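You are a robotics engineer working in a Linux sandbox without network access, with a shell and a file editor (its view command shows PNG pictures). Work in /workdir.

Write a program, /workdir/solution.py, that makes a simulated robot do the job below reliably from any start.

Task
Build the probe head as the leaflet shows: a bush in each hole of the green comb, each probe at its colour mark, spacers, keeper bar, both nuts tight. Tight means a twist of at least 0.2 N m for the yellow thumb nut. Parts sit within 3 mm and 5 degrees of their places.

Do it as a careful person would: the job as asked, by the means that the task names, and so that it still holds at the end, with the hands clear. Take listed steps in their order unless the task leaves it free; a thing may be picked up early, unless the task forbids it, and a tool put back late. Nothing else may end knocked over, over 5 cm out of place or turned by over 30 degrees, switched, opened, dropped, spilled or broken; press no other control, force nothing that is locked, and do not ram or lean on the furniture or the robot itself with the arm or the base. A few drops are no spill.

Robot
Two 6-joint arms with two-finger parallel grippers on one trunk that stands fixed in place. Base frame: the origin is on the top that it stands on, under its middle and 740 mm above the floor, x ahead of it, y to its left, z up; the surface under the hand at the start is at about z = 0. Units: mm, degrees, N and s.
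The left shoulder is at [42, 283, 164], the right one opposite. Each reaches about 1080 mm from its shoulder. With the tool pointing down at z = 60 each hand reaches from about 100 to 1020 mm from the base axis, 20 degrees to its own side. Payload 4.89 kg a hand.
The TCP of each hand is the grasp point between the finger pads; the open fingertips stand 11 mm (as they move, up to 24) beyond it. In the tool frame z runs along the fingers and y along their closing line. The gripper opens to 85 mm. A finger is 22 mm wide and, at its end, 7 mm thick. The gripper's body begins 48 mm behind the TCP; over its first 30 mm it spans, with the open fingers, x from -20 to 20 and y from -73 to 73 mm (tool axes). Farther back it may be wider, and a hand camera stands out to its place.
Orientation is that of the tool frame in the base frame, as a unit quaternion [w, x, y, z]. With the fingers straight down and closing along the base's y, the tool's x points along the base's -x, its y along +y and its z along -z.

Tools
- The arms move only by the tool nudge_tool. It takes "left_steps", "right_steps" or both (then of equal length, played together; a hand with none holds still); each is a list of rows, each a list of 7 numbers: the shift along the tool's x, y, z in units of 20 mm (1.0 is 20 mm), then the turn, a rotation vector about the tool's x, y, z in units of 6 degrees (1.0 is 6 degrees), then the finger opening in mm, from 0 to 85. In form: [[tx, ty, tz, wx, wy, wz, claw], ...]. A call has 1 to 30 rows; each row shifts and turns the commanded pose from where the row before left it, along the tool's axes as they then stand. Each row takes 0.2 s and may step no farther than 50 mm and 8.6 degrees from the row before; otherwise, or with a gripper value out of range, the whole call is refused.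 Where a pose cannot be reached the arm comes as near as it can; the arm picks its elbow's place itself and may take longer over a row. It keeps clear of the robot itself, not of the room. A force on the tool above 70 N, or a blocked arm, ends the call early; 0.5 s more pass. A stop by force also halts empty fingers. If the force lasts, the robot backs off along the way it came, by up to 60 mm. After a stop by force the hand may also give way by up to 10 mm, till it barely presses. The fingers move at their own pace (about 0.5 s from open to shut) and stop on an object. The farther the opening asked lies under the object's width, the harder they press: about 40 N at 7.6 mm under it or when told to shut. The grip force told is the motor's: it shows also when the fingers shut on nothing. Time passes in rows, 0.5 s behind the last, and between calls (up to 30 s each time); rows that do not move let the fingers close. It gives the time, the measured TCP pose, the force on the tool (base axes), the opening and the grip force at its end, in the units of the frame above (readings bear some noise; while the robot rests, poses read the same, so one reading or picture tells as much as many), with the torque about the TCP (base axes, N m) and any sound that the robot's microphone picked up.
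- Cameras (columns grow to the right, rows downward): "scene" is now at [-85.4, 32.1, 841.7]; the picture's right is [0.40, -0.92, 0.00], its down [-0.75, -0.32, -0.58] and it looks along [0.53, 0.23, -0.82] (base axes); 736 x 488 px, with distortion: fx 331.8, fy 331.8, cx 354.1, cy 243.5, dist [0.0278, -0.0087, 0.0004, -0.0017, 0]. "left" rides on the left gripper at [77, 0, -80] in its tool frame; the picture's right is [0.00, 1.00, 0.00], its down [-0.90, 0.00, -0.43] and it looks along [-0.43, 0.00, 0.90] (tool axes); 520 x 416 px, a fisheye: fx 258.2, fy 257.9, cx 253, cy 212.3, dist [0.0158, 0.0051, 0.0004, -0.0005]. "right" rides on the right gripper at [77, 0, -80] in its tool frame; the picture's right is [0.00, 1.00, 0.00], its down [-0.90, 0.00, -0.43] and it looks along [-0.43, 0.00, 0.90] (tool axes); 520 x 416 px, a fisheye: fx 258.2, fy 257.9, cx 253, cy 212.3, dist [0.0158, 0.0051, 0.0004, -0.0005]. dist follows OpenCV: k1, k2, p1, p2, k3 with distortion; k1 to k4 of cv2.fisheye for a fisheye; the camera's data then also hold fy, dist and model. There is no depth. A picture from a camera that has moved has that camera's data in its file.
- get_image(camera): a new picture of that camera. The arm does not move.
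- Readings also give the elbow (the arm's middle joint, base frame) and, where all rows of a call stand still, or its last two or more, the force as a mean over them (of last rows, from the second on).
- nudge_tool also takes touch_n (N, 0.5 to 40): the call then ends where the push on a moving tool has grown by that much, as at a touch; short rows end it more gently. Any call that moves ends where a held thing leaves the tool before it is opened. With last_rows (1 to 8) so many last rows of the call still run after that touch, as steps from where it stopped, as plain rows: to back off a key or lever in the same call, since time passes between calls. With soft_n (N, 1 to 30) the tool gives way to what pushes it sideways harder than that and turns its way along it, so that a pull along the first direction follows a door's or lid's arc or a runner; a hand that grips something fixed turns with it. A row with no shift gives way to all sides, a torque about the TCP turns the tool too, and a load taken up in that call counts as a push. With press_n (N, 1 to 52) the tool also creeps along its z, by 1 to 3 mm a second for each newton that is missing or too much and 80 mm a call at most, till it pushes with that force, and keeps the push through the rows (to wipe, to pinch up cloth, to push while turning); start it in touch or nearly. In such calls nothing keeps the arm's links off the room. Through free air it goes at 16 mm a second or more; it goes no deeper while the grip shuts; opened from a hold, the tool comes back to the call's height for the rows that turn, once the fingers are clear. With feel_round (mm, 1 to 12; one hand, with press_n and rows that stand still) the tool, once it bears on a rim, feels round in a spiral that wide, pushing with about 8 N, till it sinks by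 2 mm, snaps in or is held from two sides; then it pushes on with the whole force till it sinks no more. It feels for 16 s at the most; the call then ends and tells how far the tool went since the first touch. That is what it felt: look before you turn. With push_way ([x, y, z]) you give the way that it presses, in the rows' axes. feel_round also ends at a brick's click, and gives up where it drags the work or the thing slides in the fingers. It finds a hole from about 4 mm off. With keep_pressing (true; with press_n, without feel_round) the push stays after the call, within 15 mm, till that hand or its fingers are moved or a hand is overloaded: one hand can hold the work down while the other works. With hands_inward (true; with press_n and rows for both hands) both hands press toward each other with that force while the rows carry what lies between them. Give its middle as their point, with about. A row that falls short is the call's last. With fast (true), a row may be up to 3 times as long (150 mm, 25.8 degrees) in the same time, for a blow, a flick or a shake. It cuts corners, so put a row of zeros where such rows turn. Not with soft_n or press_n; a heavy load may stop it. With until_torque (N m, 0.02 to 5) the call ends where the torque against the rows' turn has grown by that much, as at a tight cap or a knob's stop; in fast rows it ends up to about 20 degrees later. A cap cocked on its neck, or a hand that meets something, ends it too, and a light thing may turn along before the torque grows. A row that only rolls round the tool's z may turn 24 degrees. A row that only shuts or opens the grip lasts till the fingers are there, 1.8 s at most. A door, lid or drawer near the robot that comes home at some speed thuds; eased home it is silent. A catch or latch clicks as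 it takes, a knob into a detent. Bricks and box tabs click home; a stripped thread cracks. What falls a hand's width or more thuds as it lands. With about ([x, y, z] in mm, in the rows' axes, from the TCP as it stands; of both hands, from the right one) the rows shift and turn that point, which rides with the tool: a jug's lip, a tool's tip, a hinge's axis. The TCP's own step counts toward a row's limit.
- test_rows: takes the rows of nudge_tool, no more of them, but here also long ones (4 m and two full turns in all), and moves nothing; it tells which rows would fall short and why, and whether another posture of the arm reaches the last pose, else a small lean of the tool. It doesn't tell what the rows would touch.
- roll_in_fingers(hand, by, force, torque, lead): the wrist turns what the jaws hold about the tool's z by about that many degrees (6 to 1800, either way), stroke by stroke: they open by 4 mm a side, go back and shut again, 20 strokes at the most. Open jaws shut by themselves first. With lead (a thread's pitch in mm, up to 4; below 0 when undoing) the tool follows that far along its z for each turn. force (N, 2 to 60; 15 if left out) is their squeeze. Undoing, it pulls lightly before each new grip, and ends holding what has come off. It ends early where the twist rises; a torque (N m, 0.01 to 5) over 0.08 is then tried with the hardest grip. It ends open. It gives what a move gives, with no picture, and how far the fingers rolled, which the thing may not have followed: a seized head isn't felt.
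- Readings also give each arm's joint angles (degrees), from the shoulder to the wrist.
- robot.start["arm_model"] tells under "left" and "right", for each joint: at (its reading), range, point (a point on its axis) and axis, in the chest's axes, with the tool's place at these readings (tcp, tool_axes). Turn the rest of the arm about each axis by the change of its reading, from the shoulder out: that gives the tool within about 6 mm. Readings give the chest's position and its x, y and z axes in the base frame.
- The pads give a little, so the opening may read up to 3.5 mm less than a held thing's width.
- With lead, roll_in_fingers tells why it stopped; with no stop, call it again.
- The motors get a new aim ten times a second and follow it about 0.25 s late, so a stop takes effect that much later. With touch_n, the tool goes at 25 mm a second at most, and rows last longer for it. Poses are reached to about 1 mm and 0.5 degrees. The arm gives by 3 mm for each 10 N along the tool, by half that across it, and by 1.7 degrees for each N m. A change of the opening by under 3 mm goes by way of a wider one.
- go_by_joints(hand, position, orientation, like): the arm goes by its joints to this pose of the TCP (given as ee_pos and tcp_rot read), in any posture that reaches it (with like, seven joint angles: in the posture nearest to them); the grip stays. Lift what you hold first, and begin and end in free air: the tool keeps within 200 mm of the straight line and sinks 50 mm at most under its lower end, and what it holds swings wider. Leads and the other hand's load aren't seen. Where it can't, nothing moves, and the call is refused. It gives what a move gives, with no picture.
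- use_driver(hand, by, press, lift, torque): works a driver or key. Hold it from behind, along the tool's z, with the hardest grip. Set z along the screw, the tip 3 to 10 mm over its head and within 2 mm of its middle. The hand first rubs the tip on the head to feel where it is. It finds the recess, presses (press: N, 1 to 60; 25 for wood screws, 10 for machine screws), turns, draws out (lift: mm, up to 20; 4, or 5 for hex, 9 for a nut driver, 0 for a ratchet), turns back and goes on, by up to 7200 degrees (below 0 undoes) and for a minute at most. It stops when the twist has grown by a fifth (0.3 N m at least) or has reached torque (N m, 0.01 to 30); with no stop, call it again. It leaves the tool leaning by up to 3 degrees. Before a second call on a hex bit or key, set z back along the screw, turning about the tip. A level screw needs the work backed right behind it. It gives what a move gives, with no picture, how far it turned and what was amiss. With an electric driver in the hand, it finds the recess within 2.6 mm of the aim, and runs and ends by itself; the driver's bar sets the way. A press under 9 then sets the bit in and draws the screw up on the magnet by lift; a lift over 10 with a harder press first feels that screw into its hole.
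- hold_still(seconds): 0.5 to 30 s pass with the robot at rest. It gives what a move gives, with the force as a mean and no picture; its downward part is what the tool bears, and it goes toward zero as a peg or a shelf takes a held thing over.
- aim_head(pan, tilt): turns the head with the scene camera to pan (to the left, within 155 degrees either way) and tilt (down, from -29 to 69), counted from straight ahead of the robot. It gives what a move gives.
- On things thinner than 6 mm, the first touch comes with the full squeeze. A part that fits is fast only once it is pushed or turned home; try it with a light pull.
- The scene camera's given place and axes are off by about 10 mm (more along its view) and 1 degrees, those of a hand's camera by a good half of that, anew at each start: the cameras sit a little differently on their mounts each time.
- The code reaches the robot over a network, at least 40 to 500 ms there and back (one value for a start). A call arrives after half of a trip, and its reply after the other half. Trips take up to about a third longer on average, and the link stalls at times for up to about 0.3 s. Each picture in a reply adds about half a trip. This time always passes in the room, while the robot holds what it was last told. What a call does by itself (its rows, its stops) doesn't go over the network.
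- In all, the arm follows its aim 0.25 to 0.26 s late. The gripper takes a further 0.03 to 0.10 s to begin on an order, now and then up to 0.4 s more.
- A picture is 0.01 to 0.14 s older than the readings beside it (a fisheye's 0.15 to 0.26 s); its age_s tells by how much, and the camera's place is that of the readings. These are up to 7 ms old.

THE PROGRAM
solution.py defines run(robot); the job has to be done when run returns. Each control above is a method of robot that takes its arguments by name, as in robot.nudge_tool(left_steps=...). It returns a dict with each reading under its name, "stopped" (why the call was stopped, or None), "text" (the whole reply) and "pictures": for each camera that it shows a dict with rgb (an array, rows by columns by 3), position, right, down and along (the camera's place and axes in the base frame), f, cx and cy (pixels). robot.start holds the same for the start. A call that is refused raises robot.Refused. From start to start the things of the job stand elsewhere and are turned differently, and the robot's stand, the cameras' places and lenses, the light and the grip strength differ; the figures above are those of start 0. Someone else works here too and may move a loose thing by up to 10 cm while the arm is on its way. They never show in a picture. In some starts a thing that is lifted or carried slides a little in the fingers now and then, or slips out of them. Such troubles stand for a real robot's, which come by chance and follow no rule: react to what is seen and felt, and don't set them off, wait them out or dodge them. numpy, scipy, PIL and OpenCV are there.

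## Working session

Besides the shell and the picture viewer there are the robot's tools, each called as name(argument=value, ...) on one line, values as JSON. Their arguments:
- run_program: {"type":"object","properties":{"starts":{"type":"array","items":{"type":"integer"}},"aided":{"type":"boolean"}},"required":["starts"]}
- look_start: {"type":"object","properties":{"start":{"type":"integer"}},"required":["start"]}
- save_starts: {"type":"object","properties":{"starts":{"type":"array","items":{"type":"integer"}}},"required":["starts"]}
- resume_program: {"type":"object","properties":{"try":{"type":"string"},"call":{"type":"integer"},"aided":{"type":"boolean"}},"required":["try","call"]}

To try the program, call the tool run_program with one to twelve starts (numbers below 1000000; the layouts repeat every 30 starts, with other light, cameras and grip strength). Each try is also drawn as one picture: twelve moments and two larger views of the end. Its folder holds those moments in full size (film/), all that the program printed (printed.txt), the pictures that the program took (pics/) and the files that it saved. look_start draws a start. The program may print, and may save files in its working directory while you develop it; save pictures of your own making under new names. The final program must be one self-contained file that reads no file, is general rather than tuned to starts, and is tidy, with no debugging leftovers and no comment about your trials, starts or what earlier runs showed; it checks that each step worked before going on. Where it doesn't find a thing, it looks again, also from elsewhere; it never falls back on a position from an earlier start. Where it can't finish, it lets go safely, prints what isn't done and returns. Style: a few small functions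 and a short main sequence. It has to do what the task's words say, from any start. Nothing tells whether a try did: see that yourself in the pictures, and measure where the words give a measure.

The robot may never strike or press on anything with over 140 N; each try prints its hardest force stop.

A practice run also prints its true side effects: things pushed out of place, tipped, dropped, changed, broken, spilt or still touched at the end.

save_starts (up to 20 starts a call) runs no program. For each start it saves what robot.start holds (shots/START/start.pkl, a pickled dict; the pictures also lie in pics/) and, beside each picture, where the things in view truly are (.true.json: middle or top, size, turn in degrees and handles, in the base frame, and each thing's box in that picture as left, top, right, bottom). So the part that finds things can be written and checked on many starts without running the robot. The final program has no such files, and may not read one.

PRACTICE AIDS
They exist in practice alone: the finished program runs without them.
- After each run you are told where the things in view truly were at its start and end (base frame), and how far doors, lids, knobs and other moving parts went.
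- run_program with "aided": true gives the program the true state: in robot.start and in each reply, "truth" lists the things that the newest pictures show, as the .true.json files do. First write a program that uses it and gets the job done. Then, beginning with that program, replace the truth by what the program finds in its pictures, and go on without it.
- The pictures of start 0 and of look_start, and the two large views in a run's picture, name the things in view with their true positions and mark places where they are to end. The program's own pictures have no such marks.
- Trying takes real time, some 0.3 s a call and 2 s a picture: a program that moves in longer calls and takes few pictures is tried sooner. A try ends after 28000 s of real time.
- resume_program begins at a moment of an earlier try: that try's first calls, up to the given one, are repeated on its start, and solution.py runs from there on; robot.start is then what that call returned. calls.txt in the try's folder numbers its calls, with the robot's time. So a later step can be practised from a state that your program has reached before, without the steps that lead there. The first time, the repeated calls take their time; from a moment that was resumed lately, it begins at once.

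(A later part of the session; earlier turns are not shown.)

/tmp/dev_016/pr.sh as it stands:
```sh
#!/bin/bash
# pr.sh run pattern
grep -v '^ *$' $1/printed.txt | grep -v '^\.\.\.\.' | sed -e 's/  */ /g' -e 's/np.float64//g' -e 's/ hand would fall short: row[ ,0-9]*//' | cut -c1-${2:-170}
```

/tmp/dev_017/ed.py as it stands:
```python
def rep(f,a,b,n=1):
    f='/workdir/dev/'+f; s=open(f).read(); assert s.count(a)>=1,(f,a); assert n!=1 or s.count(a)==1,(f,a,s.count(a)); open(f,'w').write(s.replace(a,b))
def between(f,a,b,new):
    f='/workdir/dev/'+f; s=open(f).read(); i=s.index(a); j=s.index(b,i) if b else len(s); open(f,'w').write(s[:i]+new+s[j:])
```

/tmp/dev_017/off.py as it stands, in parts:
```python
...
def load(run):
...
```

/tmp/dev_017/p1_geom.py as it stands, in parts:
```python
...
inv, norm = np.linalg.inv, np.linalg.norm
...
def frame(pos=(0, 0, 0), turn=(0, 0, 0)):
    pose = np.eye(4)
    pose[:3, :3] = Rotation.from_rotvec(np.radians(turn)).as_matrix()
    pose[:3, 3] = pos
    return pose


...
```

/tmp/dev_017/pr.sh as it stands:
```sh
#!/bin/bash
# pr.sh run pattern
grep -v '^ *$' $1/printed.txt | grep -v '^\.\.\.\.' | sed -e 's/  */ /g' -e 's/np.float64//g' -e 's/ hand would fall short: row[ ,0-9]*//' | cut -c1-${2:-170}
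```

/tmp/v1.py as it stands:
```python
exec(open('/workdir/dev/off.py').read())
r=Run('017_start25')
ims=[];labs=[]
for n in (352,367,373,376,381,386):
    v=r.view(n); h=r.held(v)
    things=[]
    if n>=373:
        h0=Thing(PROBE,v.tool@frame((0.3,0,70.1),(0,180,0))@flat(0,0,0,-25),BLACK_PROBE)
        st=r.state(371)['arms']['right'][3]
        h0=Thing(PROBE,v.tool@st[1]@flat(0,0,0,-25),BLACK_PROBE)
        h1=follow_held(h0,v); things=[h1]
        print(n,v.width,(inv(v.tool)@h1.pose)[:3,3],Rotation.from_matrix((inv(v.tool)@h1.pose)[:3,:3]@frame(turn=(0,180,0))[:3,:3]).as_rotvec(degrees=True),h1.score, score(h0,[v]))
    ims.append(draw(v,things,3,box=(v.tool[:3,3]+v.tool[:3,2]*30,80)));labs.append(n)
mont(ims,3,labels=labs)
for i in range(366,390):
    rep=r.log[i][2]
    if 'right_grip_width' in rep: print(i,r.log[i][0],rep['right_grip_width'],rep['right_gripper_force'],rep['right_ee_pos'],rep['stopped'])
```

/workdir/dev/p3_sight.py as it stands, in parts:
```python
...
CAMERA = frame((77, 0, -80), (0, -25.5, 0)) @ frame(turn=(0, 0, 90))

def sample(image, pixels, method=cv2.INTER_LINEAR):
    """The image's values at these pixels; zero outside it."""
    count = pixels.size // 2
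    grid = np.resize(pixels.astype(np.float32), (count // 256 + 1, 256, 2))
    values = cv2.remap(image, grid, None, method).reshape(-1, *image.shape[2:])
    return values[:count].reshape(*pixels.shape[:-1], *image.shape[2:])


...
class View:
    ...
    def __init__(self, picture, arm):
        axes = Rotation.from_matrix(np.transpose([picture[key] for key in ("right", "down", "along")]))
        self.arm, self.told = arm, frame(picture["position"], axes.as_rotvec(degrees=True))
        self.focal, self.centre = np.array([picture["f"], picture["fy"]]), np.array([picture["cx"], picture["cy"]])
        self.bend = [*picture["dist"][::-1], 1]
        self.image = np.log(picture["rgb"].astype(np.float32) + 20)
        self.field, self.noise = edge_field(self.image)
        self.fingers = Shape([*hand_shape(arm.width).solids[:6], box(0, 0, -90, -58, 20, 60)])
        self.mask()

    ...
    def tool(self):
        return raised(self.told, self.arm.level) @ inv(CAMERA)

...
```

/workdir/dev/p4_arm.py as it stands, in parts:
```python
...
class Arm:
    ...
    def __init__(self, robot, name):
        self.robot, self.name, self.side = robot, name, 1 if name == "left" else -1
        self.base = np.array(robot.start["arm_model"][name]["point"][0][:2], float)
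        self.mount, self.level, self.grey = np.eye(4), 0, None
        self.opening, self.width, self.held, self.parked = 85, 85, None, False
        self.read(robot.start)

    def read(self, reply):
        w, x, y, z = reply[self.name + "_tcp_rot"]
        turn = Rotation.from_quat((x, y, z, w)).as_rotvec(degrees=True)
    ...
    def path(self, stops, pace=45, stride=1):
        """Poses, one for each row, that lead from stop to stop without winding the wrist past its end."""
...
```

View /tmp/a.png

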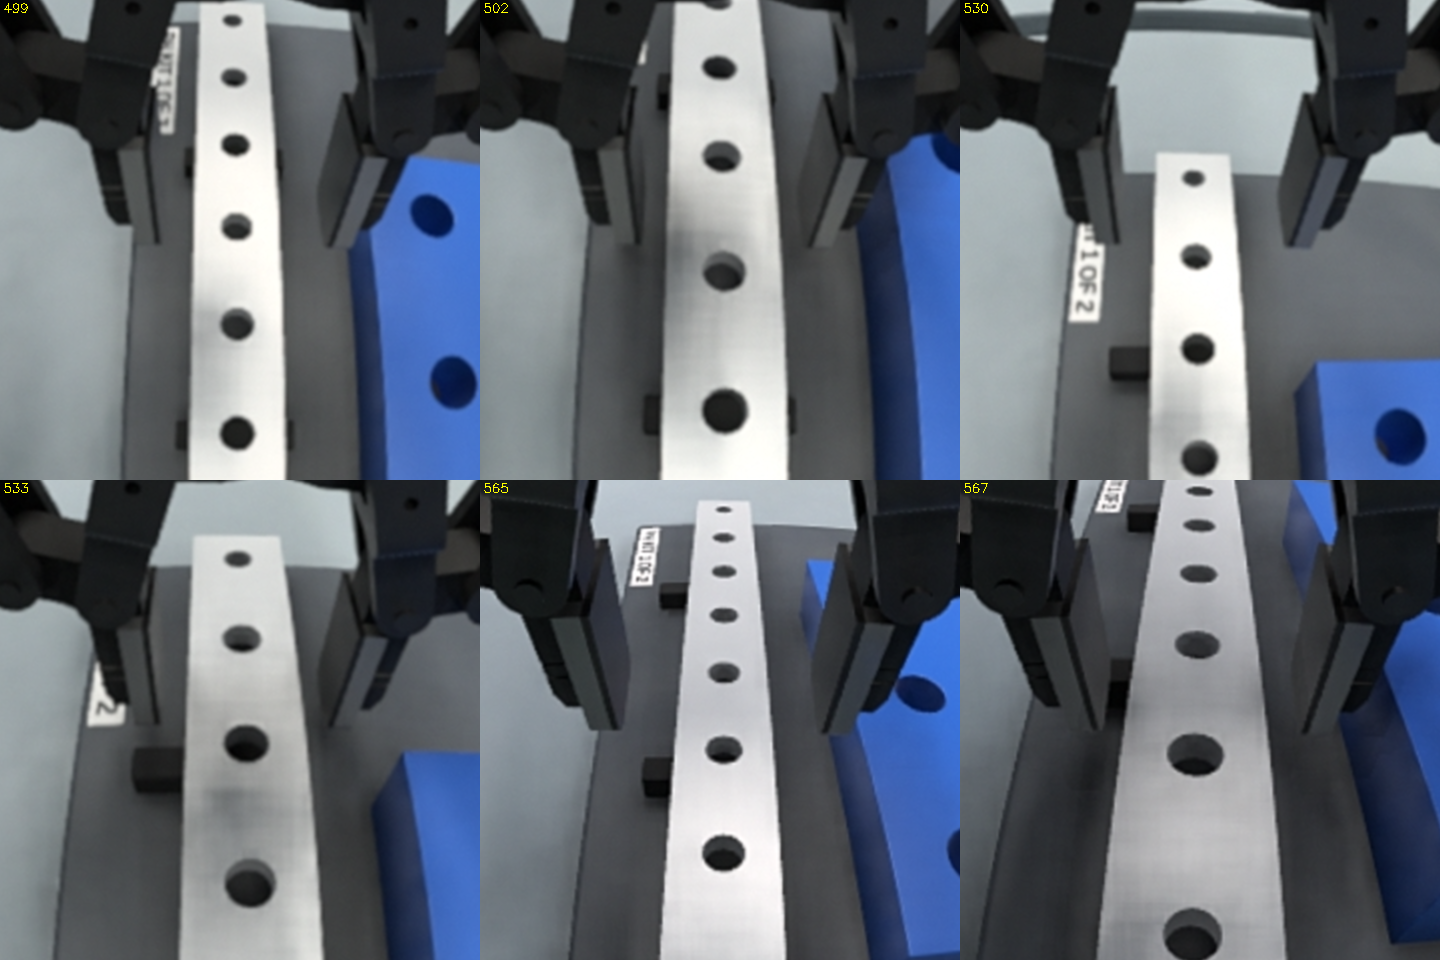

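```bash
cd /workdir; cat > /tmp/v5.py <<'E'
exec(open('/workdir/dev/off.py').read())
import os,re
for f in sorted(glob.glob('/workdir/runs/01[5-7]_*')):
    ev=pickle.load(open(f+'/events.pkl','rb')); st=ev[-1][3]
    txt=open(f+'/printed.txt').read()
    bar=re.findall(r"pick \('(\w+)', 'keeper bar \[(.*?)\] t(\d+)",txt)
    print(os.path.basename(f),*['%s %.1f %s'%(n[0],a[1],a[0][:3,3].round(1)) for n,a in st['arms'].items()],[(b[0][0],b[1].split()[-1],b[2]) for b in bar[:1]], txt.count('did not close'))
E
OMP_NUM_THREADS=1 python /tmp/v5.py; dev/pr.sh runs/017_start20 200 | grep -v "test \[" | head -40
```

```text
015_start31 l 0.4 [ 3.5  5.3 -6.2] r 0.6 [-2.5  0.7 -1.8] [('l', '18.8', '1')] 0
015_start32 l 0.7 [ 2.8 -3.6 -3. ] r -0.2 [  1.7   0.  -10.7] [('l', '18.7', '2')] 0
015_start36 l 0.9 [ 3.2 -1.8 11.8] r -0.2 [ 5.4  0.5 -0.5] [('l', '18.6', '0')] 0
015_start38 l 0.4 [ -1.5   0.9 -12.9] r 0.3 [-2.9  2.5  5.8] [('l', '18.8', '1')] 0
015_start39 l 1.0 [-3.4 -0.9 -9.4] r 0.2 [-4.   3.2  0.5] [('l', '19.6', '2')] 0
015_start40 l 1.2 [ -1.6   0.6 -11.2] r 0.2 [-2.9 -1.9  1.6] [('l', '19.3', '1')] 0
015_start41 l 0.6 [-1.1  1.4 11.3] r -0.4 [ 1.1  5.5 -7.4] [('l', '18.6', '1')] 0
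015_start45 l 0.5 [  0.8   1.8 -13. ] r -0.5 [-1.9 -5.6  9.2] [('l', '19.2', '2')] 0
015_start47 l 1.1 [ 4.6 -0.8  7.8] r -0.0 [-1.8  9.4  3.5] [('l', '18.3', '2')] 0
015_start6 l 1.0 [-0.8  2.1 -9.9] r -0.1 [10.3 -1.2  2.5] [('l', '19.6', '3')] 0
015_start69 l 0.8 [-2.5 -0.3 -2.9] r -0.1 [ 1.9 -4.2 -5.4] [('l', '18.8', '2')] 0
015_start75 l 0.4 [ 0.9 -4.3  3.8] r 0.0 [ 1.8  5.3 -0.4] [('l', '18.5', '2')] 0
016_start36 l 1.1 [ 3.5 -2.2 12. ] r -0.3 [ 5.3  0.6 -0.5] [('l', '21.5', '4')] 0
016_start39 l 0.9 [-3.6 -1.1 -9.5] r 0.2 [-4.2  2.9  0.3] [('l', '18.7', '3')] 0
016_start66 l 0.8 [-5.5 -4.1 -2.6] r -6.6 [6.9 8.7 9.1] [] 0
016_start68 l 1.1 [-1.2 -0.1 -4.8] r -0.1 [ 1.6  5.3 -6.5] [('l', '18.5', '2')] 0
016_start69 l 1.0 [-2.7 -0.2 -2.9] r -0.3 [ 1.5 -3.9 -5.4] [('l', '19.2', '2')] 0
016_start70 l 0.6 [  1.7  -5.4 -10.9] r -0.9 [ 2.  -0.4 -3.8] [('l', '18.5', '2')] 0
016_start71 l 0.6 [-7.   2.4  3.9] r 0.0 [0. 0. 0.] [] 0
016_start72 l 0.5 [-2.4  1.8  6.4] r 0.2 [ 2.9 -2.6 -4.4] [('l', '18.3', '2')] 0
016_start76 l 1.4 [ 3.7  1.6 -3.5] r 0.5 [ -6.3  -2.8 -11. ] [('l', '19.', '4')] 0
016_start77 l 1.0 [ 3.3 -0.6 -5.7] r -0.4 [ 1.   3.7 -4.9] [('l', '18.9', '2')] 0
016_start79 l 0.6 [ -4.4  -2.6 -10.2] r -0.3 [-2.3 -0.4 -0.1] [('l', '18.4', '1')] 0
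017_start20 l 0.9 [ 10.4  -4.6 -18.1] r -0.1 [1.2 3.4 8. ] [('l', '19.6', '2')] 2
017_start21 l 0.7 [-2.9  7.5  5.9] r -0.3 [ 4.5  5.1 -2.2] [('l', '18.2', '2')] 0
017_start22 l 0.4 [ 0.   0.  -1.3] r -0.3 [  0.3  -2.6 -15.4] [('l', '18.9', '2')] 0
017_start23 l 0.3 [ 1.9 -8.1 -2.7] r 0.2 [1.  1.4 7.2] [('l', '18.3', '0')] 0
017_start24 l 0.1 [ 0.3 -2.3  4.2] r 0.0 [0. 0. 0.] [] 0
017_start25 l 1.0 [ 0.1 -2.7 11. ] r 0.2 [-2.9 -2.5 -5.9] [] 0
017_start26 l 0.4 [5.1 4.4 3.8] r 0.2 [ -0.1   3.1 -13.4] [('l', '18.5', '2')] 0
017_start27 l 1.5 [-2.3  3.1 -5.4] r -0.6 [ -4.6   2.7 -13.2] [('l', '20.2', '3')] 0
017_start28 l 0.8 [ 2.9 -6.6  3.9] r 0.1 [4.3 0.2 4.9] [] 0
017_start29 l 0.2 [-1.6  1.3 13.7] r -0.0 [-3.4 -0.8 -7.9] [('l', '18.5', '2')] 0
017_start66 l 0.7 [-5.3 -3.9 -2.5] r -0.0 [11.6  5.4  9.4] [('l', '21.4', '7')] 0
017_start71 l 0.6 [-7.2  2.3  3.9] r -0.0 [ 0.5 -2.2 -7.6] [('l', '18.8', '2')] 0
#27 43s overview ('left', '[315.5 167.6 -0. ] t0 s0.70', 4, '[ 397.4 -164.2 0. ] t0 s0.75') (13 cpu)
#27 43s add =========== bush -90
#45 60s survey ke84(297,456) bu76(367,416) bu76(367,356) bu76(427,416) bu61(383,510) bu56(465,478) bu55(474,366) (9 cpu)
#45 60s examine 
#47 60s pick ('left', 'bush [367.4 416.1 10.4] t0 s0.77', '[367.4 416.1 64.4] yaw 25 p 0.0 l 0.0')
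#50 71s look_closely d [ 0.3 -0.2 0.2] s0.81 
#53 75s look_closely d [-0.2 0.1 0.4] s0.86 
#56 80s pick ('held [-1.6 0. 58.4] r [0. 0.2 0. ] s0.00', 22.2) 
#59 84s look_at_held held [-2.6 -0. 57.4] r [ 0. 0.2 -0. ] s0.52 
#61 89s look_at_held held [-2.6 -0.1 57.4] r [ 0. 0.2 -0. ] s0.55 
#63 90s look_at_held held [-2.6 -0.1 57.4] r [ 0. 0.2 -0. ] s0.57 
#64 91s aim ('[222.5 159.5 123.1] yaw 5 p 0.2 l 0.2', '[316.2 167.7 -0. ] t0 s0.69') 
 #65 94s ['insert'] nudge z 109.5 [ 0.4 -1.2 -0.9] stopped in row 11 (left hand): TOUCH
 #66 102s ['insert'] nudge z 86.4 [-1.3 -0.8 1.3] the left tool went since the first touch: [2.2, 0.4, 0.1] | stopped in row 5 (left hand): it sank and bears again, or is held from two sides; the comm
 #67 103s ['insert'] nudge z 86.3 [-0.2 0. -0.1] stopped in row 2 (left hand): TOUCH
#70 106s inspect bush [226.7 161.7 29.2] t0 s0.77 
#70 106s add =========== bush -54
#70 106s examine 
#72 106s pick ('left', 'bush [367.3 356. 10.5] t0 s0.76', '[367.3 356. 64.5] yaw 8 p 0.0 l 0.0')
#75 110s look_closely d [ 0.2 -0.1 0.2] s0.81 
#78 113s look_closely d [-0.2 0.2 0.3] s0.80 
#81 118s pick ('held [-2. 0. 57.7] r [ 0. -0. 0.] s0.00', 23.3) 
#84 122s look_at_held held [-3. 0.1 56.6] r [ 0. -0. 0.] s0.53 
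#87 123s look_at_held held [-3. 0.1 56.5] r [ 0. -0. 0.] s0.51 
#89 128s look_at_held held [-3. -0.1 56.6] r [0. 0. 0.] s0.55 
#91 129s look_at_held held [-3. -0.2 56.6] r [0. 0. 0.] s0.57 
#91 129s aim ('[259.3 163.9 117.5] yaw 5 p -0.2 l -0.1', '[315.9 168.1 -0. ] t0 s0.65') 
 #92 132s ['insert'] nudge z 113.6 [-0.1 -0.5 -0.4] stopped in row 7 (left hand): TOUCH
 #93 152s ['insert'] nudge z 84.6 [-0.1 0.1 1.5] the left tool went since the first touch: [4.2, 1.3, -28.8] | stopped in row 5 (left hand): it sank and bears again, or is held from two sides; the com
#97 155s inspect bush [262.5 164.2 29. ] t0 s0.77 
#97 155s add =========== bush -18
#97 155s examine 
#99 155s pick ('left', 'bush [427.3 416.1 10.7] t0 s0.76', '[427.3 416.1 64.7] yaw 26 p 0.0 l 0.0')
#102 159s look_closely d [0.1 0.1 0.1] s0.78 
#105 163s look_closely d [-0.2 0.1 0.4] s0.82 
#108 167s pick ('held [-0.7 0. 58.2] r [0. 0.2 0. ] s0.00', 22.9) 
#111 172s look_at_held held [-1.7 0. 57.4] r [ 0. 0.2 -0. ] s0.52 
#113 176s look_at_held held [-1.7 -0.1 57.6] r [ 0. 0.2 -0. ] s0.63 
#114 177s aim ('[295.3 164.4 122.5] yaw 4 p 0.3 l -0.0', '[315.9 167.7 -0. ] t0 s0.64') 
 #116 182s ['insert'] nudge z 86.6 [-0.5 0.4 -0.2] stopped in row 7 (left hand): TOUCH
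```

```bash
cd /workdir; cat > /tmp/v6.py <<'E'
exec(open('/workdir/dev/off.py').read())
import os,re
def tool(rep,n):
    w,x,y,z=rep[n+'_tcp_rot']; return frame(rep[n+'_ee_pos'],Rotation.from_quat((x,y,z,w)).as_rotvec(degrees=True))
def told(p):
    return frame(p['position'],Rotation.from_matrix(np.transpose([p[k] for k in ('right','down','along')])).as_rotvec(degrees=True))
for f in sorted(glob.glob('/workdir/runs/017_*'))+sorted(glob.glob('/workdir/runs/016_*')):
    log=pickle.load(open(f+'/log.pkl','rb')); st=log[0][2]; out=[]
    for n in ('left','right'):
        d=inv(tool(st,n))@told(st['pictures'][n])@inv(CAMERA)
        out.append('%s start %s %s'%(n[0],d[:3,3].round(1),Rotation.from_matrix(d[:3,:3]).as_rotvec(degrees=True).round(1)))
    print(os.path.basename(f),*out)
E
OMP_NUM_THREADS=1 python /tmp/v6.py
```

```text
017_start20 l start [-1.6  0.9  4.2] [ 0.  0. -0.] r start [-0.6  0.  -0.5] [ 0.  0. -0.]
017_start21 l start [ 0.5 -0.3  0.4] [ 0.1 -0.1 -0.1] r start [-0.4  0.6 -0.5] [ 0.1 -0.1 -0. ]
017_start22 l start [ 0.4 -0.2  0.1] [-0.1 -0.1  0. ] r start [-0.6  0.7  0.7] [-0.1 -0.   0. ]
017_start23 l start [-0.4  0.5  0.2] [ 0.  -0.1 -0. ] r start [-0.6 -0.  -0.7] [-0.  -0.1 -0. ]
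017_start24 l start [0.4 0.7 0.3] [ 0.  -0.1  0.1] r start [-0.4 -0.  -0.4] [ 0.  -0.   0.1]
017_start25 l start [ 0.6 -0.2  0.6] [0.  0.1 0. ] r start [ 0.4  0.5 -0.4] [ 0.   0.1 -0.1]
017_start26 l start [-0.7 -0.4  0.6] [0. 0. 0.] r start [-0.1 -0.4 -0.3] [ 0.1  0.1 -0. ]
017_start27 l start [1.1 0.3 0.5] [-0.   0.1 -0.1] r start [0.  0.7 0. ] [-0.1  0.1 -0.1]
017_start28 l start [-0.4 -0.4  0.5] [-0.1  0.   0. ] r start [ 0.6  0.  -0.5] [-0.1  0.1 -0.1]
017_start29 l start [-0.2 -0.6  0.5] [-0.  -0.1  0. ] r start [ 0.2 -0.  -0.2] [-0. -0.  0.]
017_start66 l start [-0.8 -0.3  0.5] [-0.   0.1  0.1] r start [ 0.1 -0.2 -0.5] [-0.   0.1  0. ]
017_start71 l start [ 0.1 -0.7  0.2] [ 0.   0.1 -0. ] r start [ 0.7 -0.1 -0.4] [ 0.  0. -0.]
016_start36 l start [-0.1 -0.8  0.4] [-0.  0. -0.] r start [ 0.6  0.1 -0.4] [-0.   0.  -0.1]
016_start39 l start [-0.5  0.6  0.4] [-0.  0. -0.] r start [ 0.2 -0.2 -0. ] [-0.   0.  -0.1]
016_start66 l start [-0.8 -0.3  0.5] [-0.   0.1  0.1] r start [ 0.1 -0.2 -0.5] [-0.   0.1  0. ]
016_start68 l start [-0.5 -0.7  0.5] [-0.  0.  0.] r start [ 0.3  0.  -0.4] [-0.  0. -0.]
016_start69 l start [-0.6  1.   0.5] [-0.  0.  0.] r start [-0.4 -0.5 -0.4] [-0.  0.  0.]
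016_start70 l start [-0.7  0.3  0.1] [-0.  0.  0.] r start [-0.4 -0.8 -0.4] [-0.  0.  0.]
016_start71 l start [ 0.1 -0.7  0.2] [ 0.   0.1 -0. ] r start [ 0.7 -0.1 -0.4] [ 0.  0. -0.]
016_start72 l start [ 0.8 -0.2  0.6] [0.1 0.  0.1] r start [-0.   0.5 -0.3] [ 0.  0. -0.]
016_start76 l start [0.  0.9 0.6] [ 0.1  0.  -0. ] r start [-0.6 -0.  -0.6] [ 0.1  0.  -0. ]
016_start77 l start [ 0.5 -0.4  0.5] [-0.   0.1 -0. ] r start [0.4 0.3 0.1] [-0.  0. -0.]
016_start79 l start [ 0.2 -0.3  0.5] [ 0.  -0.  -0.1] r start [ 0.1  0.3 -0.4] [ 0.  -0.  -0.1]
```

```bash
cd /workdir; cat > /tmp/v7.py <<'E'
exec(open('/workdir/dev/off.py').read())
import os,re
def tool(rep,n):
    w,x,y,z=rep[n+'_tcp_rot']; return frame(rep[n+'_ee_pos'],Rotation.from_quat((x,y,z,w)).as_rotvec(degrees=True))
def told(p):
    return frame(p['position'],Rotation.from_matrix(np.transpose([p[k] for k in ('right','down','along')])).as_rotvec(degrees=True))
for f in sorted(glob.glob('/workdir/runs/017_*'))+sorted(glob.glob('/workdir/runs/015_*')):
    log=pickle.load(open(f+'/log.pkl','rb')); D={'left':[],'right':[]}; last=None
    for name,kw,rep in log:
        if 'left_ee_pos' in rep: last=rep
        if name=='get_image':
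            n=kw['camera']; d=inv(tool(last,n))@told(rep['pictures'][n])@inv(CAMERA)
            D[n].append(np.r_[d[:3,3],Rotation.from_matrix(d[:3,:3]).as_rotvec(degrees=True)])
    print(os.path.basename(f),*['%s %d %s sd %s'%(n[0],len(v),np.median(v,0).round(1)[:3],np.std(v,0).round(2)[:4]) for n,v in D.items() if v])
log=pickle.load(open('/workdir/runs/017_start20/log.pkl','rb'))
i=next(i for i,l in enumerate(log) if l[0]=='get_image'); print(log[i][2].keys(), log[i][2]['text'][:900]); print({k:v for k,v in log[i][2]['pictures']['right'].items() if k!='rgb'})
print(log[0][2]['text'][:1500] if 'text' in log[0][2] else log[0][2].keys())
E
OMP_NUM_THREADS=1 python /tmp/v7.py
```

```text
017_start20 l 78 [-1.6  0.9  4.3] sd [0.5  0.39 0.19 0.04] r 85 [-0.4  0.1 -0.4] sd [0.17 0.25 0.16 0.05]
017_start21 l 62 [ 0.5 -0.1  0.4] sd [0.34 0.31 0.17 0.06] r 81 [-0.1  0.3 -0.4] sd [0.22 0.19 0.16 0.05]
017_start22 l 90 [0.5 0.1 0.4] sd [0.38 0.45 0.2  0.07] r 83 [-0.9  0.3  0.7] sd [0.25 0.2  0.16 0.06]
017_start23 l 76 [-0.5  0.6  0.4] sd [0.37 0.5  0.19 0.06] r 96 [-0.3 -0.2 -0.4] sd [0.34 0.22 0.21 0.08]
017_start24 l 270 [0.4 0.4 0.4] sd [0.36 0.43 0.2  0.06] r 1 [-0.3 -0.5 -0.3] sd [0. 0. 0. 0.]
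017_start25 l 93 [ 0.8 -0.2  0.6] sd [0.52 0.63 0.2  0.07] r 90 [ 0.1  0.5 -0.4] sd [0.32 0.21 0.19 0.05]
017_start26 l 51 [-0.6 -0.6  0.5] sd [0.28 0.29 0.16 0.05] r 93 [ 0.3 -0.3 -0.3] sd [0.16 0.22 0.15 0.05]
017_start27 l 52 [0.8 0.2 0.5] sd [0.3  0.42 0.2  0.05] r 83 [ 0.   0.5 -0.3] sd [0.28 0.21 0.18 0.06]
017_start28 l 84 [ 0.1 -0.4  0.4] sd [0.37 0.28 0.17 0.07] r 46 [ 0.2  0.3 -0.3] sd [0.21 0.25 0.17 0.05]
017_start29 l 68 [-0.  -0.7  0.3] sd [0.39 0.29 0.17 0.05] r 86 [ 0.3  0.1 -0.4] sd [0.19 0.16 0.17 0.05]
017_start66 l 87 [-0.6  0.2  0.4] sd [0.34 0.42 0.2  0.06] r 96 [ 0.1 -0.3 -0.3] sd [0.19 0.2  0.16 0.05]
017_start71 l 75 [ 0.  -0.6  0.5] sd [0.47 0.51 0.2  0.05] r 84 [ 0.3  0.1 -0.3] sd [0.19 0.23 0.16 0.06]
015_start31 l 108 [-0.4 -0.3  0.4] sd [0.32 0.41 0.25 0.07] r 117 [ 0.2 -0.  -0.2] sd [0.21 0.26 0.16 0.05]
015_start32 l 63 [-0.3 -0.8  0.3] sd [0.49 0.26 0.17 0.05] r 127 [ 0.2 -0.  -0.3] sd [0.2  0.26 0.2  0.05]
015_start36 l 88 [-0.2 -0.5  0.5] sd [0.52 0.52 0.18 0.05] r 102 [ 0.3  0.2 -0.3] sd [0.29 0.27 0.17 0.05]
015_start38 l 78 [-0.5 -0.6  0.5] sd [0.37 0.34 0.16 0.05] r 87 [ 0.4 -0.1 -0.4] sd [0.19 0.28 0.17 0.05]
015_start39 l 73 [-0.6  0.1  0.3] sd [0.31 0.32 0.15 0.05] r 90 [ 0.  -0.2 -0.3] sd [0.2  0.19 0.18 0.05]
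015_start40 l 85 [-0.5  0.6  0.4] sd [0.44 0.31 0.26 0.06] r 127 [-0.2 -0.2 -0.3] sd [0.22 0.2  0.17 0.06]
015_start41 l 80 [ 0.7 -0.2  0.6] sd [0.37 0.54 0.24 0.08] r 93 [ 0.   0.5 -0.2] sd [0.28 0.2  0.18 0.07]
015_start45 l 65 [0.1 0.7 0.4] sd [0.33 0.5  0.19 0.06] r 81 [-0.5  0.2 -0.5] sd [0.21 0.26 0.15 0.06]
015_start47 l 67 [-0.3  0.4  0.3] sd [0.3  0.23 0.14 0.04] r 75 [ 1.3 -0.3  0.5] sd [0.26 0.17 0.16 0.04]
015_start6 l 99 [-0.1 -0.7  0.5] sd [0.45 0.42 0.18 0.04] r 103 [ 0.3  0.2 -0.2] sd [0.24 0.24 0.17 0.06]
015_start69 l 159 [-0.7  0.5  0.5] sd [0.54 0.43 0.17 0.06] r 148 [-0.1 -0.3 -0.4] sd [0.26 0.21 0.17 0.04]
015_start75 l 62 [-0.3 -0.8  0.3] sd [0.28 0.4  0.19 0.06] r 88 [ 0.2 -0.1 -0.4] sd [0.17 0.19 0.16 0.05]
dict_keys(['stopped', 'text', 'taken', 'pictures']) taken
{'position': array([345.9, -69. , 346.2]), 'right': array([-0.98, -0.17, -0.  ]), 'down': array([-0.14,  0.8 ,  0.58]), 'along': array([-0.1 ,  0.57, -0.81]), 'f': 258.2, 'cx': 253.0, 'cy': 212.3, 'fy': 257.9, 'dist': array([ 0.02,  0.01,  0.  , -0.  ]), 'model': 'fisheye', 'age_s': 0.169}
time: 0.0
left_ee_pos: [533.1, 174.7, 331.7]
left_tcp_rot: [0.0, 0.0, 1.0, 0.0]
left_force: [0.7, -1.3, -0.2]
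left_ft_torque: [0.01, -0.01, 0.0]
left_grip_width: 85.2
left_gripper_force: 0.1
left_joint angles: [12.8, 3.3, 0.0, 88.9, 92.1, 90.0, 12.9]
left_elbow: [81.7, 407.3, 591.3]
right_ee_pos: [598.8, -301.3, 299.4]
right_tcp_rot: [0.0, 0.0, 1.0, 0.0]
right_force: [0.1, -0.3, 0.7]
right_ft_torque: [0.03, -0.02, -0.01]
right_grip_width: 85.4
right_gripper_force: 0.1
right_joint angles: [-1.7, 6.2, 0.0, 90.4, 96.6, 90.0, -1.7]
right_elbow: [106.7, -414.6, 585.7]
chest position: [0.0, 0.1, 164.0]
chest axes: [[1.0, 0.0004, 0.0], [-0.0004, 1.0, 0.0], [0.0, 0.0, 1.0]]
head pan, tilt: [21.3, 63.5]
```

```bash
cd /workdir; cat > /tmp/e2.py <<'E'
exec(open('/workdir/dev/ed.py').read())
rep('p3_sight.py','''def sample(image, pixels''','''def camera_pose(picture):
    axes = Rotation.from_matrix(np.transpose([picture[key] for key in ("right", "down", "along")]))
    return frame(picture["position"], axes.as_rotvec(degrees=True))


def sample(image, pixels''')
rep('p3_sight.py','''        axes = Rotation.from_matrix(np.transpose([picture[key] for key in ("right", "down", "along")]))
        self.arm, self.told = arm, frame(picture["position"], axes.as_rotvec(degrees=True))
''','''        self.arm, self.told = arm, camera_pose(picture)
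''')
rep('p3_sight.py','self.arm.level) @ inv(CAMERA)','self.arm.level) @ inv(self.arm.camera)')
rep('p4_arm.py','''        self.read(robot.start)
''','''        self.read(robot.start)
        camera = inv(self.pose) @ camera_pose(robot.start["pictures"][name])
        self.camera = CAMERA if norm((camera - CAMERA)[:3, 3]) < 1.6 else camera  # within the readings' noise, or not
''')
E
python /tmp/e2.py; dev/build.sh tail.py; dev/pr.sh runs/016_start66 200 | grep -v "test \[" | head -30;  dev/pr.sh runs/016_start66 200 | tail -8
```

```text
1606 ../solution.py
#21 30s overview ('left', '[135.4 131.7 0. ] t0 s0.71', -9, '[ 311.3 -175.5 0. ] t0 s0.59') (12 cpu)
#37 50s survey keT83_41(123,88) sp49(93,-92) (12 cpu)
#39 50s carry_comb ('[135.3 132.1 64. ] yaw -9 p 0.0 l 0.0', '[295.3 182.1 64. ] yaw 1 p 0.0 l 0.0')
 #45 72s ['carry_comb'] nudge z 78.9 [ -0.4 -0.4 -21.2] 
 #46 77s ['carry_comb'] nudge z 78.7 [ 0.6 -0.7 -21.6] 
 #47 78s ['carry_comb'] nudge z 69.8 [ -1.2 0.1 -21.5] stopped in row 6 (left hand): TOUCH
 #48 80s ['carry_comb'] nudge z 69.5 [ -3.3 -0.7 -12.1] 
#52 86s carry_comb ('[293.6 182.8 0. ] t0 s0.42', 1) 
#52 86s add =========== bush -90
#71 101s survey ke84(198,454) bu75(268,415) bu75(268,355) bu73(268,475) bu67(387,325) bu64(374,512) bu60(368,372) (9 cpu)
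#71 101s examine 
#73 101s pick ('left', 'bush [268.6 415.6 10.4] t0 s0.76', '[270.3 416.8 66.7] yaw 35 p -20.0 l 0.0')
#76 113s look_closely d [ 0. -0.1 0.2] s0.76 
#78 115s look_closely d [ 0.1 -0.3 0.4] s0.79 
#81 119s pick ('held [-17.7 -0. 54.1] r [ 0. -20.1 0. ] s0.00', 23.5) 
#84 123s look_at_held held [-17.6 0. 53.7] r [ 0. -20.1 0. ] s0.56 
#86 128s look_at_held held [-17.5 -0. 53.5] r [ 0. -20.1 0. ] s0.66 
#89 130s look_at_held held [-17.5 0. 53.5] r [ 0. -20.1 0. ] s0.58 
#91 134s look_at_held held [-17.4 -0. 53.4] r [ 0. -20.1 0. ] s0.64 
#93 135s look_at_held held [-17.4 -0. 53.3] r [ 0. -20.1 0. ] s0.66 
#94 137s aim ('[206.9 181.1 117.8] yaw 2 p -20.2 l 0.2', '[295.2 183.6 0. ] t0 s0.38') 
 #96 140s ['insert'] nudge z 98.9 [-1.1 0.1 1.1] stopped in row 4 (left hand): TOUCH
 #97 144s ['insert'] nudge z 86.4 [-0.4 0.6 0.8] the left tool went since the first touch: [-1.3, -0.4, -8.0] | stopped in row 5 (left hand): it sank and bears again, or is held from two sides; the co
 #98 145s ['insert'] nudge z 86.4 [0.3 0.4 0.7] stopped in row 2 (left hand): TOUCH
#101 148s inspect bush [204. 181. 29.3] t0 s0.79 
#101 148s add =========== bush -54
#101 148s examine 
#103 148s pick ('left', 'bush [268.5 355.3 10.3] t0 s0.76', '[271.4 355.6 65.9] yaw 5 p -10.0 l 0.0')
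#106 151s look_closely d [0.3 0.1 0.2] s0.73 
#108 154s look_closely d [-0.2 -0.2 0.5] s0.79 
Trying again: something is in the way of the bush.
#276 392s put_down (37, array([310., 60., 0.]), (1.0))
#279 395s look_at_held held [ 0.5 -0. 54.4] r [-0. 0.3 0. ] s0.60 
 #281 403s ['put_down'] nudge z 54.9 [ 0.3 -0.6 0.7] stopped in row 5 (left hand): TOUCH
#291 418s inspect None 
#303 431s survey bu62(310,60) buT98_39(200,315) (18 cpu)
Not done: the right camera cannot make out the comb. Still to be fitted: bush, red probe, red probe, red probe, black probe, black probe, black probe, spacer, spacer, keeper bar, nut, nut.
#353 544s cpu 119
```

```bash
cd /workdir; rm -rf /tmp/dev_018; cp -r dev /tmp/dev_018; OMP_NUM_THREADS=1 timeout 500 python /tmp/t36.py 1 | tail -5; OMP_NUM_THREADS=1 python /tmp/v1.py | head -4
```

```text
1728 0
373 9.0 [-0.76 -0.48 94.83] [ 0.49 -0.09  0.  ] 0.3958717785808777 [0.3]
376 9.0 [ 0.16 -0.3  94.94] [ 0.29 -0.09 -0.13] 0.3270858171973809 [0.31]
381 9.0 [ 0.07 -0.75 94.72] [ 0.86 -0.09 -0.38] 0.2730375779303753 [0.22]
386 9.0 [-21.68  -0.03  90.25] [  0.07 -24.09  -0.16] 0.5628748606088126 [0.09]
```

```bash
cd /workdir; ls runs | tail -5; grep -c "self.camera" solution.py; grep -c "def headroom" solution.py; diff <(cat dev/p[0-9]_*.py dev/tail.py) solution.py && echo same
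```

```text
017_start27
017_start28
017_start29
017_start66
017_start71
1
1
same
```

run_program(starts=[54,55,58,50,60,63,64,65,97,73,74,78])

```text
start 54: the program ran to its end; ended at 1168 s after 587 calls; force stops 0; side effects: none; picture: runs/018_start54/film.png
truly, at the start (base frame, mm): green probe comb middle [322.0, 165.0, 49.0], turned 151.0 degrees; insulating bush middle [340.0, 512.0, 27.0], turned -92.0 degrees; red contact probe middle [368.0, -105.0, 50.0], turned -90.0 degrees; insulating bush middle [368.0, 415.0, 29.0], turned -90.0 degrees; black contact probe middle [428.0, -105.0, 50.0], turned -90.0 degrees; insulating bush middle [361.0, 307.0, 27.0], turned -78.0 degrees; red contact probe middle [368.0, -165.0, 50.0], turned -90.0 degrees; insulating bush middle [462.0, 474.0, 28.0], turned 125.0 degrees; black contact probe middle [428.0, -165.0, 50.0], turned -90.0 degrees; insulating bush middle [482.0, 418.0, 19.0], turned 21.0 degrees; red contact probe middle [368.0, -225.0, 50.0], turned -90.0 degrees; insulating bush middle [446.0, 314.0, 27.0], turned 112.0 degrees; black contact probe middle [428.0, -225.0, 50.0], turned -90.0 degrees; keeper bar middle [298.0, 455.0, 22.0], turned -90.0 degrees; steel spacer middle [265.0, -125.0, 20.0], turned -62.0 degrees; steel spacer middle [249.0, -184.0, 12.0], turned 153.0 degrees
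truly, at the end (base frame, mm): green probe comb middle [321.0, 156.0, 49.0], turned 161.0 degrees; red contact probe middle [270.0, 174.0, 62.0], turned -136.0 degrees; insulating bush middle [405.0, 127.0, 47.0], turned -136.0 degrees; black contact probe middle [236.0, 187.0, 62.0], turned -137.0 degrees; insulating bush middle [371.0, 139.0, 47.0], turned -175.0 degrees; red contact probe middle [405.0, 127.0, 62.0], turned -125.0 degrees; black contact probe middle [370.0, 139.0, 62.0], turned -124.0 degrees; insulating bush middle [337.0, 151.0, 47.0], turned -1.0 degrees; red contact probe middle [337.0, 151.0, 62.0], turned -124.0 degrees; black contact probe middle [304.0, 163.0, 62.0], turned -124.0 degrees; keeper bar middle [320.0, 156.0, 84.0], turned 160.0 degrees; steel spacer middle [200.0, 199.0, 68.0], turned -118.0 degrees; steel spacer middle [442.0, 114.0, 68.0], turned 104.0 degrees; yellow thumb nut middle [200.0, 199.0, 96.0], turned -34.0 degrees; yellow thumb nut middle [441.0, 114.0, 96.0], turned -109.0 degrees; teal t-shirt middle [331.0, -578.0, 48.0], its own corners (two of the hem, then the upper outer ends) [[339.0, -672.0, 7.0], [312.0, -567.0, 6.0], [460.0, -658.0, 16.0], [271.0, -647.0, 5.0]], the middle of its top edge [363.0, -468.0, 9.0], 12% lying open
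 or is held from two sides; the commanded pose is now the measured one
   #579 1061s ['screw_down'] roll_ z 121.7 [-0.5  1.2  0.5] fingers rolled: 1060.0 | strokes: 7
   #580 1120s ['screw_down'] roll_ z 120.1 [ 0.3  0.9 -0.3] fingers rolled: 900.0 | strokes: 6
   #581 1153s ['screw_down'] roll_ z 118.9 [ 0.6  0.  -0.7] fingers rolled: 247.0 | strokes: 4 | stopped: the twist at the wrist rose to the torque asked for
#581 1153s screw_down ('[200.4 198.9 119.3] yaw -13 p -0.2 l -0.3', [-128, 128]) 
#584 1156s inspect nut [200.8 199.7  87. ] t0 s0.71 
The probe head is built.
#587 1168s cpu 122
.........................................................................................................................................................................................................................................................................................................................................................................................................................................................................................................................................................................................................................................................................................................................................................................................................................................................................................................................................................................................................................................................................................................................................................................................................................................................................................................................................................................................................................................................................................................................................................................................................................................................................................................................................................................................................................................................................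...................................................................................................

start 55: the program ran to its end; ended at 1142 s after 585 calls; force stops 0; side effects: none; picture: runs/018_start55/film.png
truly, at the start (base frame, mm): green probe comb middle [290.0, 160.0, 49.0], turned -170.0 degrees; insulating bush middle [368.0, 575.0, 29.0], turned -90.0 degrees; red contact probe middle [368.0, -5.0, 50.0], turned -90.0 degrees; insulating bush middle [386.0, 421.0, 28.0], turned -61.0 degrees; black contact probe middle [428.0, -5.0, 50.0], turned -90.0 degrees; insulating bush middle [395.0, 352.0, 19.0], turned -100.0 degrees; red contact probe middle [368.0, -65.0, 50.0], turned -90.0 degrees; insulating bush middle [470.0, 572.0, 19.0], turned 162.0 degrees; black contact probe middle [428.0, -65.0, 50.0], turned -90.0 degrees; insulating bush middle [428.0, 515.0, 29.0], turned -90.0 degrees; red contact probe middle [368.0, -125.0, 50.0], turned -90.0 degrees; insulating bush middle [478.0, 315.0, 10.0], turned 124.0 degrees; black contact probe middle [428.0, -125.0, 50.0], turned -90.0 degrees; keeper bar middle [298.0, 555.0, 22.0], turned -90.0 degrees; steel spacer middle [233.0, -59.0, 12.0], turned 129.0 degrees; steel spacer middle [325.0, -76.0, 20.0], turned 58.0 degrees
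truly, at the end (base frame, mm): green probe comb middle [290.0, 159.0, 49.0], turned -170.0 degrees; insulating bush middle [344.0, 168.0, 47.0], turned -137.0 degrees; insulating bush middle [273.0, 155.0, 47.0], turned -112.0 degrees; black contact probe middle [202.0, 142.0, 62.0], turned -109.0 degrees; insulating bush middle [307.0, 163.0, 47.0], turned -102.0 degrees; red contact probe middle [379.0, 175.0, 62.0], turned -110.0 degrees; black contact probe middle [344.0, 168.0, 62.0], turned -110.0 degrees; insulating bush middle [378.0, 175.0, 47.0], turned -120.0 degrees; red contact probe middle [307.0, 162.0, 62.0], turned -111.0 degrees; black contact probe middle [273.0, 155.0, 62.0], turned -107.0 degrees; keeper bar middle [291.0, 159.0, 84.0], turned -169.0 degrees; steel spacer middle [416.0, 182.0, 68.0], turned 70.0 degrees; yellow thumb nut middle [416.0, 182.0, 96.0], turned -40.0 degrees; yellow thumb nut middle [164.0, 136.0, 96.0], turned -72.0 degrees; teal t-shirt middle [330.0, -478.0, 48.0], its own corners (two of the hem, then the upper outer ends) [[339.0, -572.0, 7.0], [312.0, -468.0, 6.0], [460.0, -559.0, 16.0], [271.0, -547.0, 5.0]], the middle of its top edge [363.0, -368.0, 9.0], 12% lying open; laundry bin middle [353.0, -470.0, 45.0], turned 0.0 degrees
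n, or is held from two sides; the commanded pose is now the measured one
   #578 1040s ['screw_down'] roll_ z 121.4 [ 0.3 -0.3 -0.7] fingers rolled: 1000.0 | strokes: 7
   #579 1099s ['screw_down'] roll_ z 117.8 [-0.9  0.7 -0.5] fingers rolled: 900.0 | strokes: 6
   #580 1133s ['screw_down'] roll_ z 116.4 [ 0.7 -0.3  0.2] fingers rolled: 271.0 | strokes: 4 | stopped: the twist at the wrist rose to the torque asked for
#580 1133s screw_down ('[164.5 135.7 116. ] yaw 41 p -0.0 l 0.3', [-128, 128]) 
#583 1136s inspect nut [165.3 136.3  87.4] t0 s0.66 
The probe head is built.
#585 1142s cpu 105
.........................................................................................................................................................................................................................................................................................................................................................................................................................................................................................................................................................................................................................................................................................................................................................................................................................................................................................................................................................................................................................................................................................................................................................................................................................................................................................................................................................................................................................................................................................................................................................................................................................................................................................................................................................................................................................................................................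...................................................................................................

start 58: the program ran to its end; ended at 1388 s after 713 calls; force stops 0; side effects: none; picture: runs/018_start58/film.png
truly, at the start (base frame, mm): green probe comb middle [304.0, 125.0, 49.0], turned 40.0 degrees; insulating bush middle [382.0, 519.0, 27.0], turned 23.0 degrees; red contact probe middle [368.0, -105.0, 50.0], turned -90.0 degrees; insulating bush middle [368.0, 415.0, 29.0], turned -90.0 degrees; black contact probe middle [428.0, -105.0, 50.0], turned -90.0 degrees; insulating bush middle [405.0, 313.0, 27.0], turned 78.0 degrees; red contact probe middle [368.0, -165.0, 50.0], turned -90.0 degrees; insulating bush middle [486.0, 464.0, 14.0], turned 26.0 degrees; black contact probe middle [428.0, -165.0, 50.0], turned -90.0 degrees; insulating bush middle [428.0, 415.0, 29.0], turned -90.0 degrees; red contact probe middle [368.0, -225.0, 50.0], turned -90.0 degrees; insulating bush middle [477.0, 348.0, 19.0], turned 36.0 degrees; black contact probe middle [428.0, -225.0, 50.0], turned -90.0 degrees; keeper bar middle [298.0, 455.0, 22.0], turned -90.0 degrees; steel spacer middle [158.0, -84.0, 12.0], turned 80.0 degrees; steel spacer middle [313.0, -153.0, 20.0], turned 10.0 degrees
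truly, at the end (base frame, mm): green probe comb middle [304.0, 124.0, 49.0], turned 40.0 degrees; insulating bush middle [291.0, 114.0, 47.0], turned -26.0 degrees; red contact probe middle [346.0, 160.0, 62.0], turned -74.0 degrees; insulating bush middle [264.0, 90.0, 47.0], turned -69.0 degrees; black contact probe middle [373.0, 182.0, 62.0], turned -75.0 degrees; insulating bush middle [318.0, 136.0, 47.0], turned 28.0 degrees; red contact probe middle [236.0, 67.0, 62.0], turned -64.0 degrees; insulating bush middle [373.0, 182.0, 47.0], turned 50.0 degrees; black contact probe middle [264.0, 90.0, 62.0], turned -62.0 degrees; insulating bush middle [236.0, 66.0, 47.0], turned -71.0 degrees; red contact probe middle [291.0, 114.0, 62.0], turned -62.0 degrees; insulating bush middle [346.0, 160.0, 47.0], turned 70.0 degrees; black contact probe middle [318.0, 136.0, 62.0], turned -62.0 degrees; keeper bar middle [304.0, 124.0, 84.0], turned -140.0 degrees; steel spacer middle [402.0, 206.0, 68.0], turned 63.0 degrees; steel spacer middle [206.0, 42.0, 68.0], turned 32.0 degrees
n, or is held from two sides; the commanded pose is now the measured one
   #706 1286s ['screw_down'] roll_ z 120.3 [-0.3  0.2 -0.2] fingers rolled: 1040.0 | strokes: 7
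   #707 1345s ['screw_down'] roll_ z 118.9 [-0.1 -0.3 -0.1] fingers rolled: 900.0 | strokes: 6
   #708 1379s ['screw_down'] roll_ z 117.7 [-0.4 -0.4 -0.1] fingers rolled: 247.0 | strokes: 4 | stopped: the twist at the wrist rose to the torque asked for
#708 1379s screw_down ('[402.2 207.1 117.4] yaw 62 p 0.5 l -0.0', [-128, 128]) 
#711 1382s inspect nut [402.  207.   87.4] t0 s0.67 
The probe head is built.
#713 1388s cpu 151
............................................................................................................................................................................................................................................................................................................................................................................................................................................................................................................................................................................................................................................................................................................................................................................................................................................................................................................................................................................................................................................................................................................................................................................................................................................................................................................................................................................................................................................................................................................................................................................................................................................................................................................................................................................................................................................................................................................................................................................

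start 50: the program ran to its end; ended at 1605 s after 851 calls; force stops 0; side effects: none; picture: runs/018_start50/film.png
truly, at the start (base frame, mm): green probe comb middle [316.0, 167.0, 49.0], turned 5.0 degrees; insulating bush middle [384.0, 509.0, 29.0], turned 41.0 degrees; red contact probe middle [368.0, -105.0, 50.0], turned -90.0 degrees; insulating bush middle [368.0, 415.0, 29.0], turned -90.0 degrees; black contact probe middle [428.0, -105.0, 50.0], turned -90.0 degrees; insulating bush middle [368.0, 355.0, 29.0], turned -90.0 degrees; red contact probe middle [368.0, -165.0, 50.0], turned -90.0 degrees; insulating bush middle [466.0, 478.0, 19.0], turned -177.0 degrees; black contact probe middle [428.0, -165.0, 50.0], turned -90.0 degrees; insulating bush middle [428.0, 415.0, 29.0], turned -90.0 degrees; red contact probe middle [368.0, -225.0, 50.0], turned -90.0 degrees; insulating bush middle [475.0, 366.0, 19.0], turned -147.0 degrees; black contact probe middle [428.0, -225.0, 50.0], turned -90.0 degrees; keeper bar middle [298.0, 455.0, 22.0], turned -90.0 degrees; steel spacer middle [197.0, -135.0, 12.0], turned 159.0 degrees; steel spacer middle [319.0, -191.0, 20.0], turned 80.0 degrees
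truly, at the end (base frame, mm): green probe comb middle [316.0, 165.0, 49.0], turned 5.0 degrees; red contact probe middle [298.0, 163.0, 62.0], turned -108.0 degrees; black contact probe middle [405.0, 171.0, 62.0], turned -111.0 degrees; red contact probe middle [370.0, 169.0, 62.0], turned -67.0 degrees; insulating bush middle [405.0, 171.0, 47.0], turned -162.0 degrees; black contact probe middle [263.0, 161.0, 62.0], turned -99.0 degrees; red contact probe middle [226.0, 158.0, 62.0], turned -99.0 degrees; insulating bush middle [370.0, 169.0, 47.0], turned -152.0 degrees; black contact probe middle [334.0, 166.0, 62.0], turned -97.0 degrees; keeper bar middle [315.0, 164.0, 84.0], turned -175.0 degrees; steel spacer middle [443.0, 175.0, 68.0], turned 71.0 degrees; yellow thumb nut middle [188.0, 154.0, 96.0], turned -160.0 degrees; yellow thumb nut middle [443.0, 175.0, 96.0], turned -89.0 degrees; teal t-shirt middle [331.0, -578.0, 48.0], its own corners (two of the hem, then the upper outer ends) [[339.0, -672.0, 7.0], [312.0, -567.0, 6.0], [460.0, -658.0, 16.0], [271.0, -647.0, 5.0]], the middle of its top edge [363.0, -468.0, 9.0], 12% lying open; laundry bin middle [353.0, -570.0, 45.0], turned 0.0 degrees; probe kit board middle [359.0, -205.0, 27.0], turned -90.0 degrees
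down'] roll_ z 120.0 [-0.4 -0.5 -0.3] fingers rolled: 1010.0 | strokes: 7
   #844 1550s ['screw_down'] roll_ z 116.9 [ 0.5 -0.2 -0.6] fingers rolled: 900.0 | strokes: 6
   #845 1572s ['screw_down'] roll_ z 117.1 [-0.1  0.1  0.2] fingers rolled: 128.0 | strokes: 3
   #846 1597s ['screw_down'] roll_ z 116.9 [ 0.  -0.5  0.1] fingers rolled: 155.0 | strokes: 3 | stopped: the twist at the wrist rose to the torque asked for
#846 1597s screw_down ('[443.1 175.  116.6] yaw 24 p 0.1 l -0.5', [-128, 128]) 
#849 1600s inspect nut [443.9 175.6  87.4] t0 s0.65 
The probe head is built.
#851 1605s cpu 194
.........................................................................................................................................................................................................................................................................................................................................................................................................................................................................................................................................................................................................................................................................................................................................................................................................................................................................................................................................................................................................................................................................................................................................................................................................................................................................................................................................................................................................................................................................................................................................................................................................................................................................................................................................................................................................................................................................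...................................................................................................

start 60: the program ran to its end; ended at 1200 s after 571 calls; force stops 0; side effects: none; picture: runs/018_start60/film.png
truly, at the start (base frame, mm): green probe comb middle [255.0, 216.0, 49.0], turned -49.0 degrees; insulating bush middle [368.0, 575.0, 29.0], turned -90.0 degrees; red contact probe middle [368.0, -5.0, 50.0], turned -90.0 degrees; insulating bush middle [368.0, 515.0, 29.0], turned -90.0 degrees; black contact probe middle [428.0, -5.0, 50.0], turned -90.0 degrees; insulating bush middle [395.0, 391.0, 19.0], turned -128.0 degrees; red contact probe middle [368.0, -65.0, 50.0], turned -90.0 degrees; insulating bush middle [487.0, 615.0, 19.0], turned -148.0 degrees; black contact probe middle [428.0, -65.0, 50.0], turned -90.0 degrees; insulating bush middle [428.0, 515.0, 29.0], turned -90.0 degrees; red contact probe middle [368.0, -125.0, 50.0], turned -90.0 degrees; insulating bush middle [468.0, 396.0, 19.0], turned -79.0 degrees; black contact probe middle [428.0, -125.0, 50.0], turned -90.0 degrees; keeper bar middle [298.0, 555.0, 22.0], turned -90.0 degrees; steel spacer middle [331.0, 16.0, 20.0], turned -5.0 degrees; steel spacer middle [236.0, -33.0, 12.0], turned 174.0 degrees
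truly, at the end (base frame, mm): green probe comb middle [285.0, 214.0, 49.0], turned -110.0 degrees; red contact probe middle [315.0, 300.0, 62.0], turned -65.0 degrees; black contact probe middle [254.0, 129.0, 62.0], turned -54.0 degrees; red contact probe middle [291.0, 231.0, 62.0], turned -51.0 degrees; black contact probe middle [303.0, 265.0, 62.0], turned -44.0 degrees; red contact probe middle [266.0, 163.0, 62.0], turned -47.0 degrees; black contact probe middle [278.0, 197.0, 62.0], turned -39.0 degrees; keeper bar middle [284.0, 214.0, 84.0], turned -110.0 degrees; steel spacer middle [241.0, 94.0, 68.0], turned 58.0 degrees; yellow thumb nut middle [241.0, 94.0, 96.0], turned 157.0 degrees; yellow thumb nut middle [329.0, 335.0, 96.0], turned -18.0 degrees; teal t-shirt middle [330.0, -478.0, 48.0], its own corners (two of the hem, then the upper outer ends) [[339.0, -572.0, 7.0], [312.0, -468.0, 6.0], [460.0, -559.0, 16.0], [271.0, -547.0, 5.0]], the middle of its top edge [363.0, -368.0, 9.0], 12% lying open; laundry bin middle [353.0, -470.0, 45.0], turned 0.0 degrees; probe kit board middle [358.0, -105.0, 27.0], turned -90.0 degrees
n, or is held from two sides; the commanded pose is now the measured one
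   #564 1100s ['screw_down'] roll_ z 121.8 [-0.3 -0.3 -0.8] fingers rolled: 1060.0 | strokes: 7
   #565 1158s ['screw_down'] roll_ z 119.2 [-0.3  0.1 -0.1] fingers rolled: 900.0 | strokes: 6
   #566 1192s ['screw_down'] roll_ z 118.7 [-0.1 -0.9  0.1] fingers rolled: 222.0 | strokes: 4 | stopped: the twist at the wrist rose to the torque asked for
#566 1192s screw_down ('[240.7  94.3 118.2] yaw 90 p 0.9 l -0.1', [-128, 128]) 
#569 1195s inspect nut [240.7  95.   86.5] t0 s0.65 
The probe head is built.
#571 1200s cpu 124
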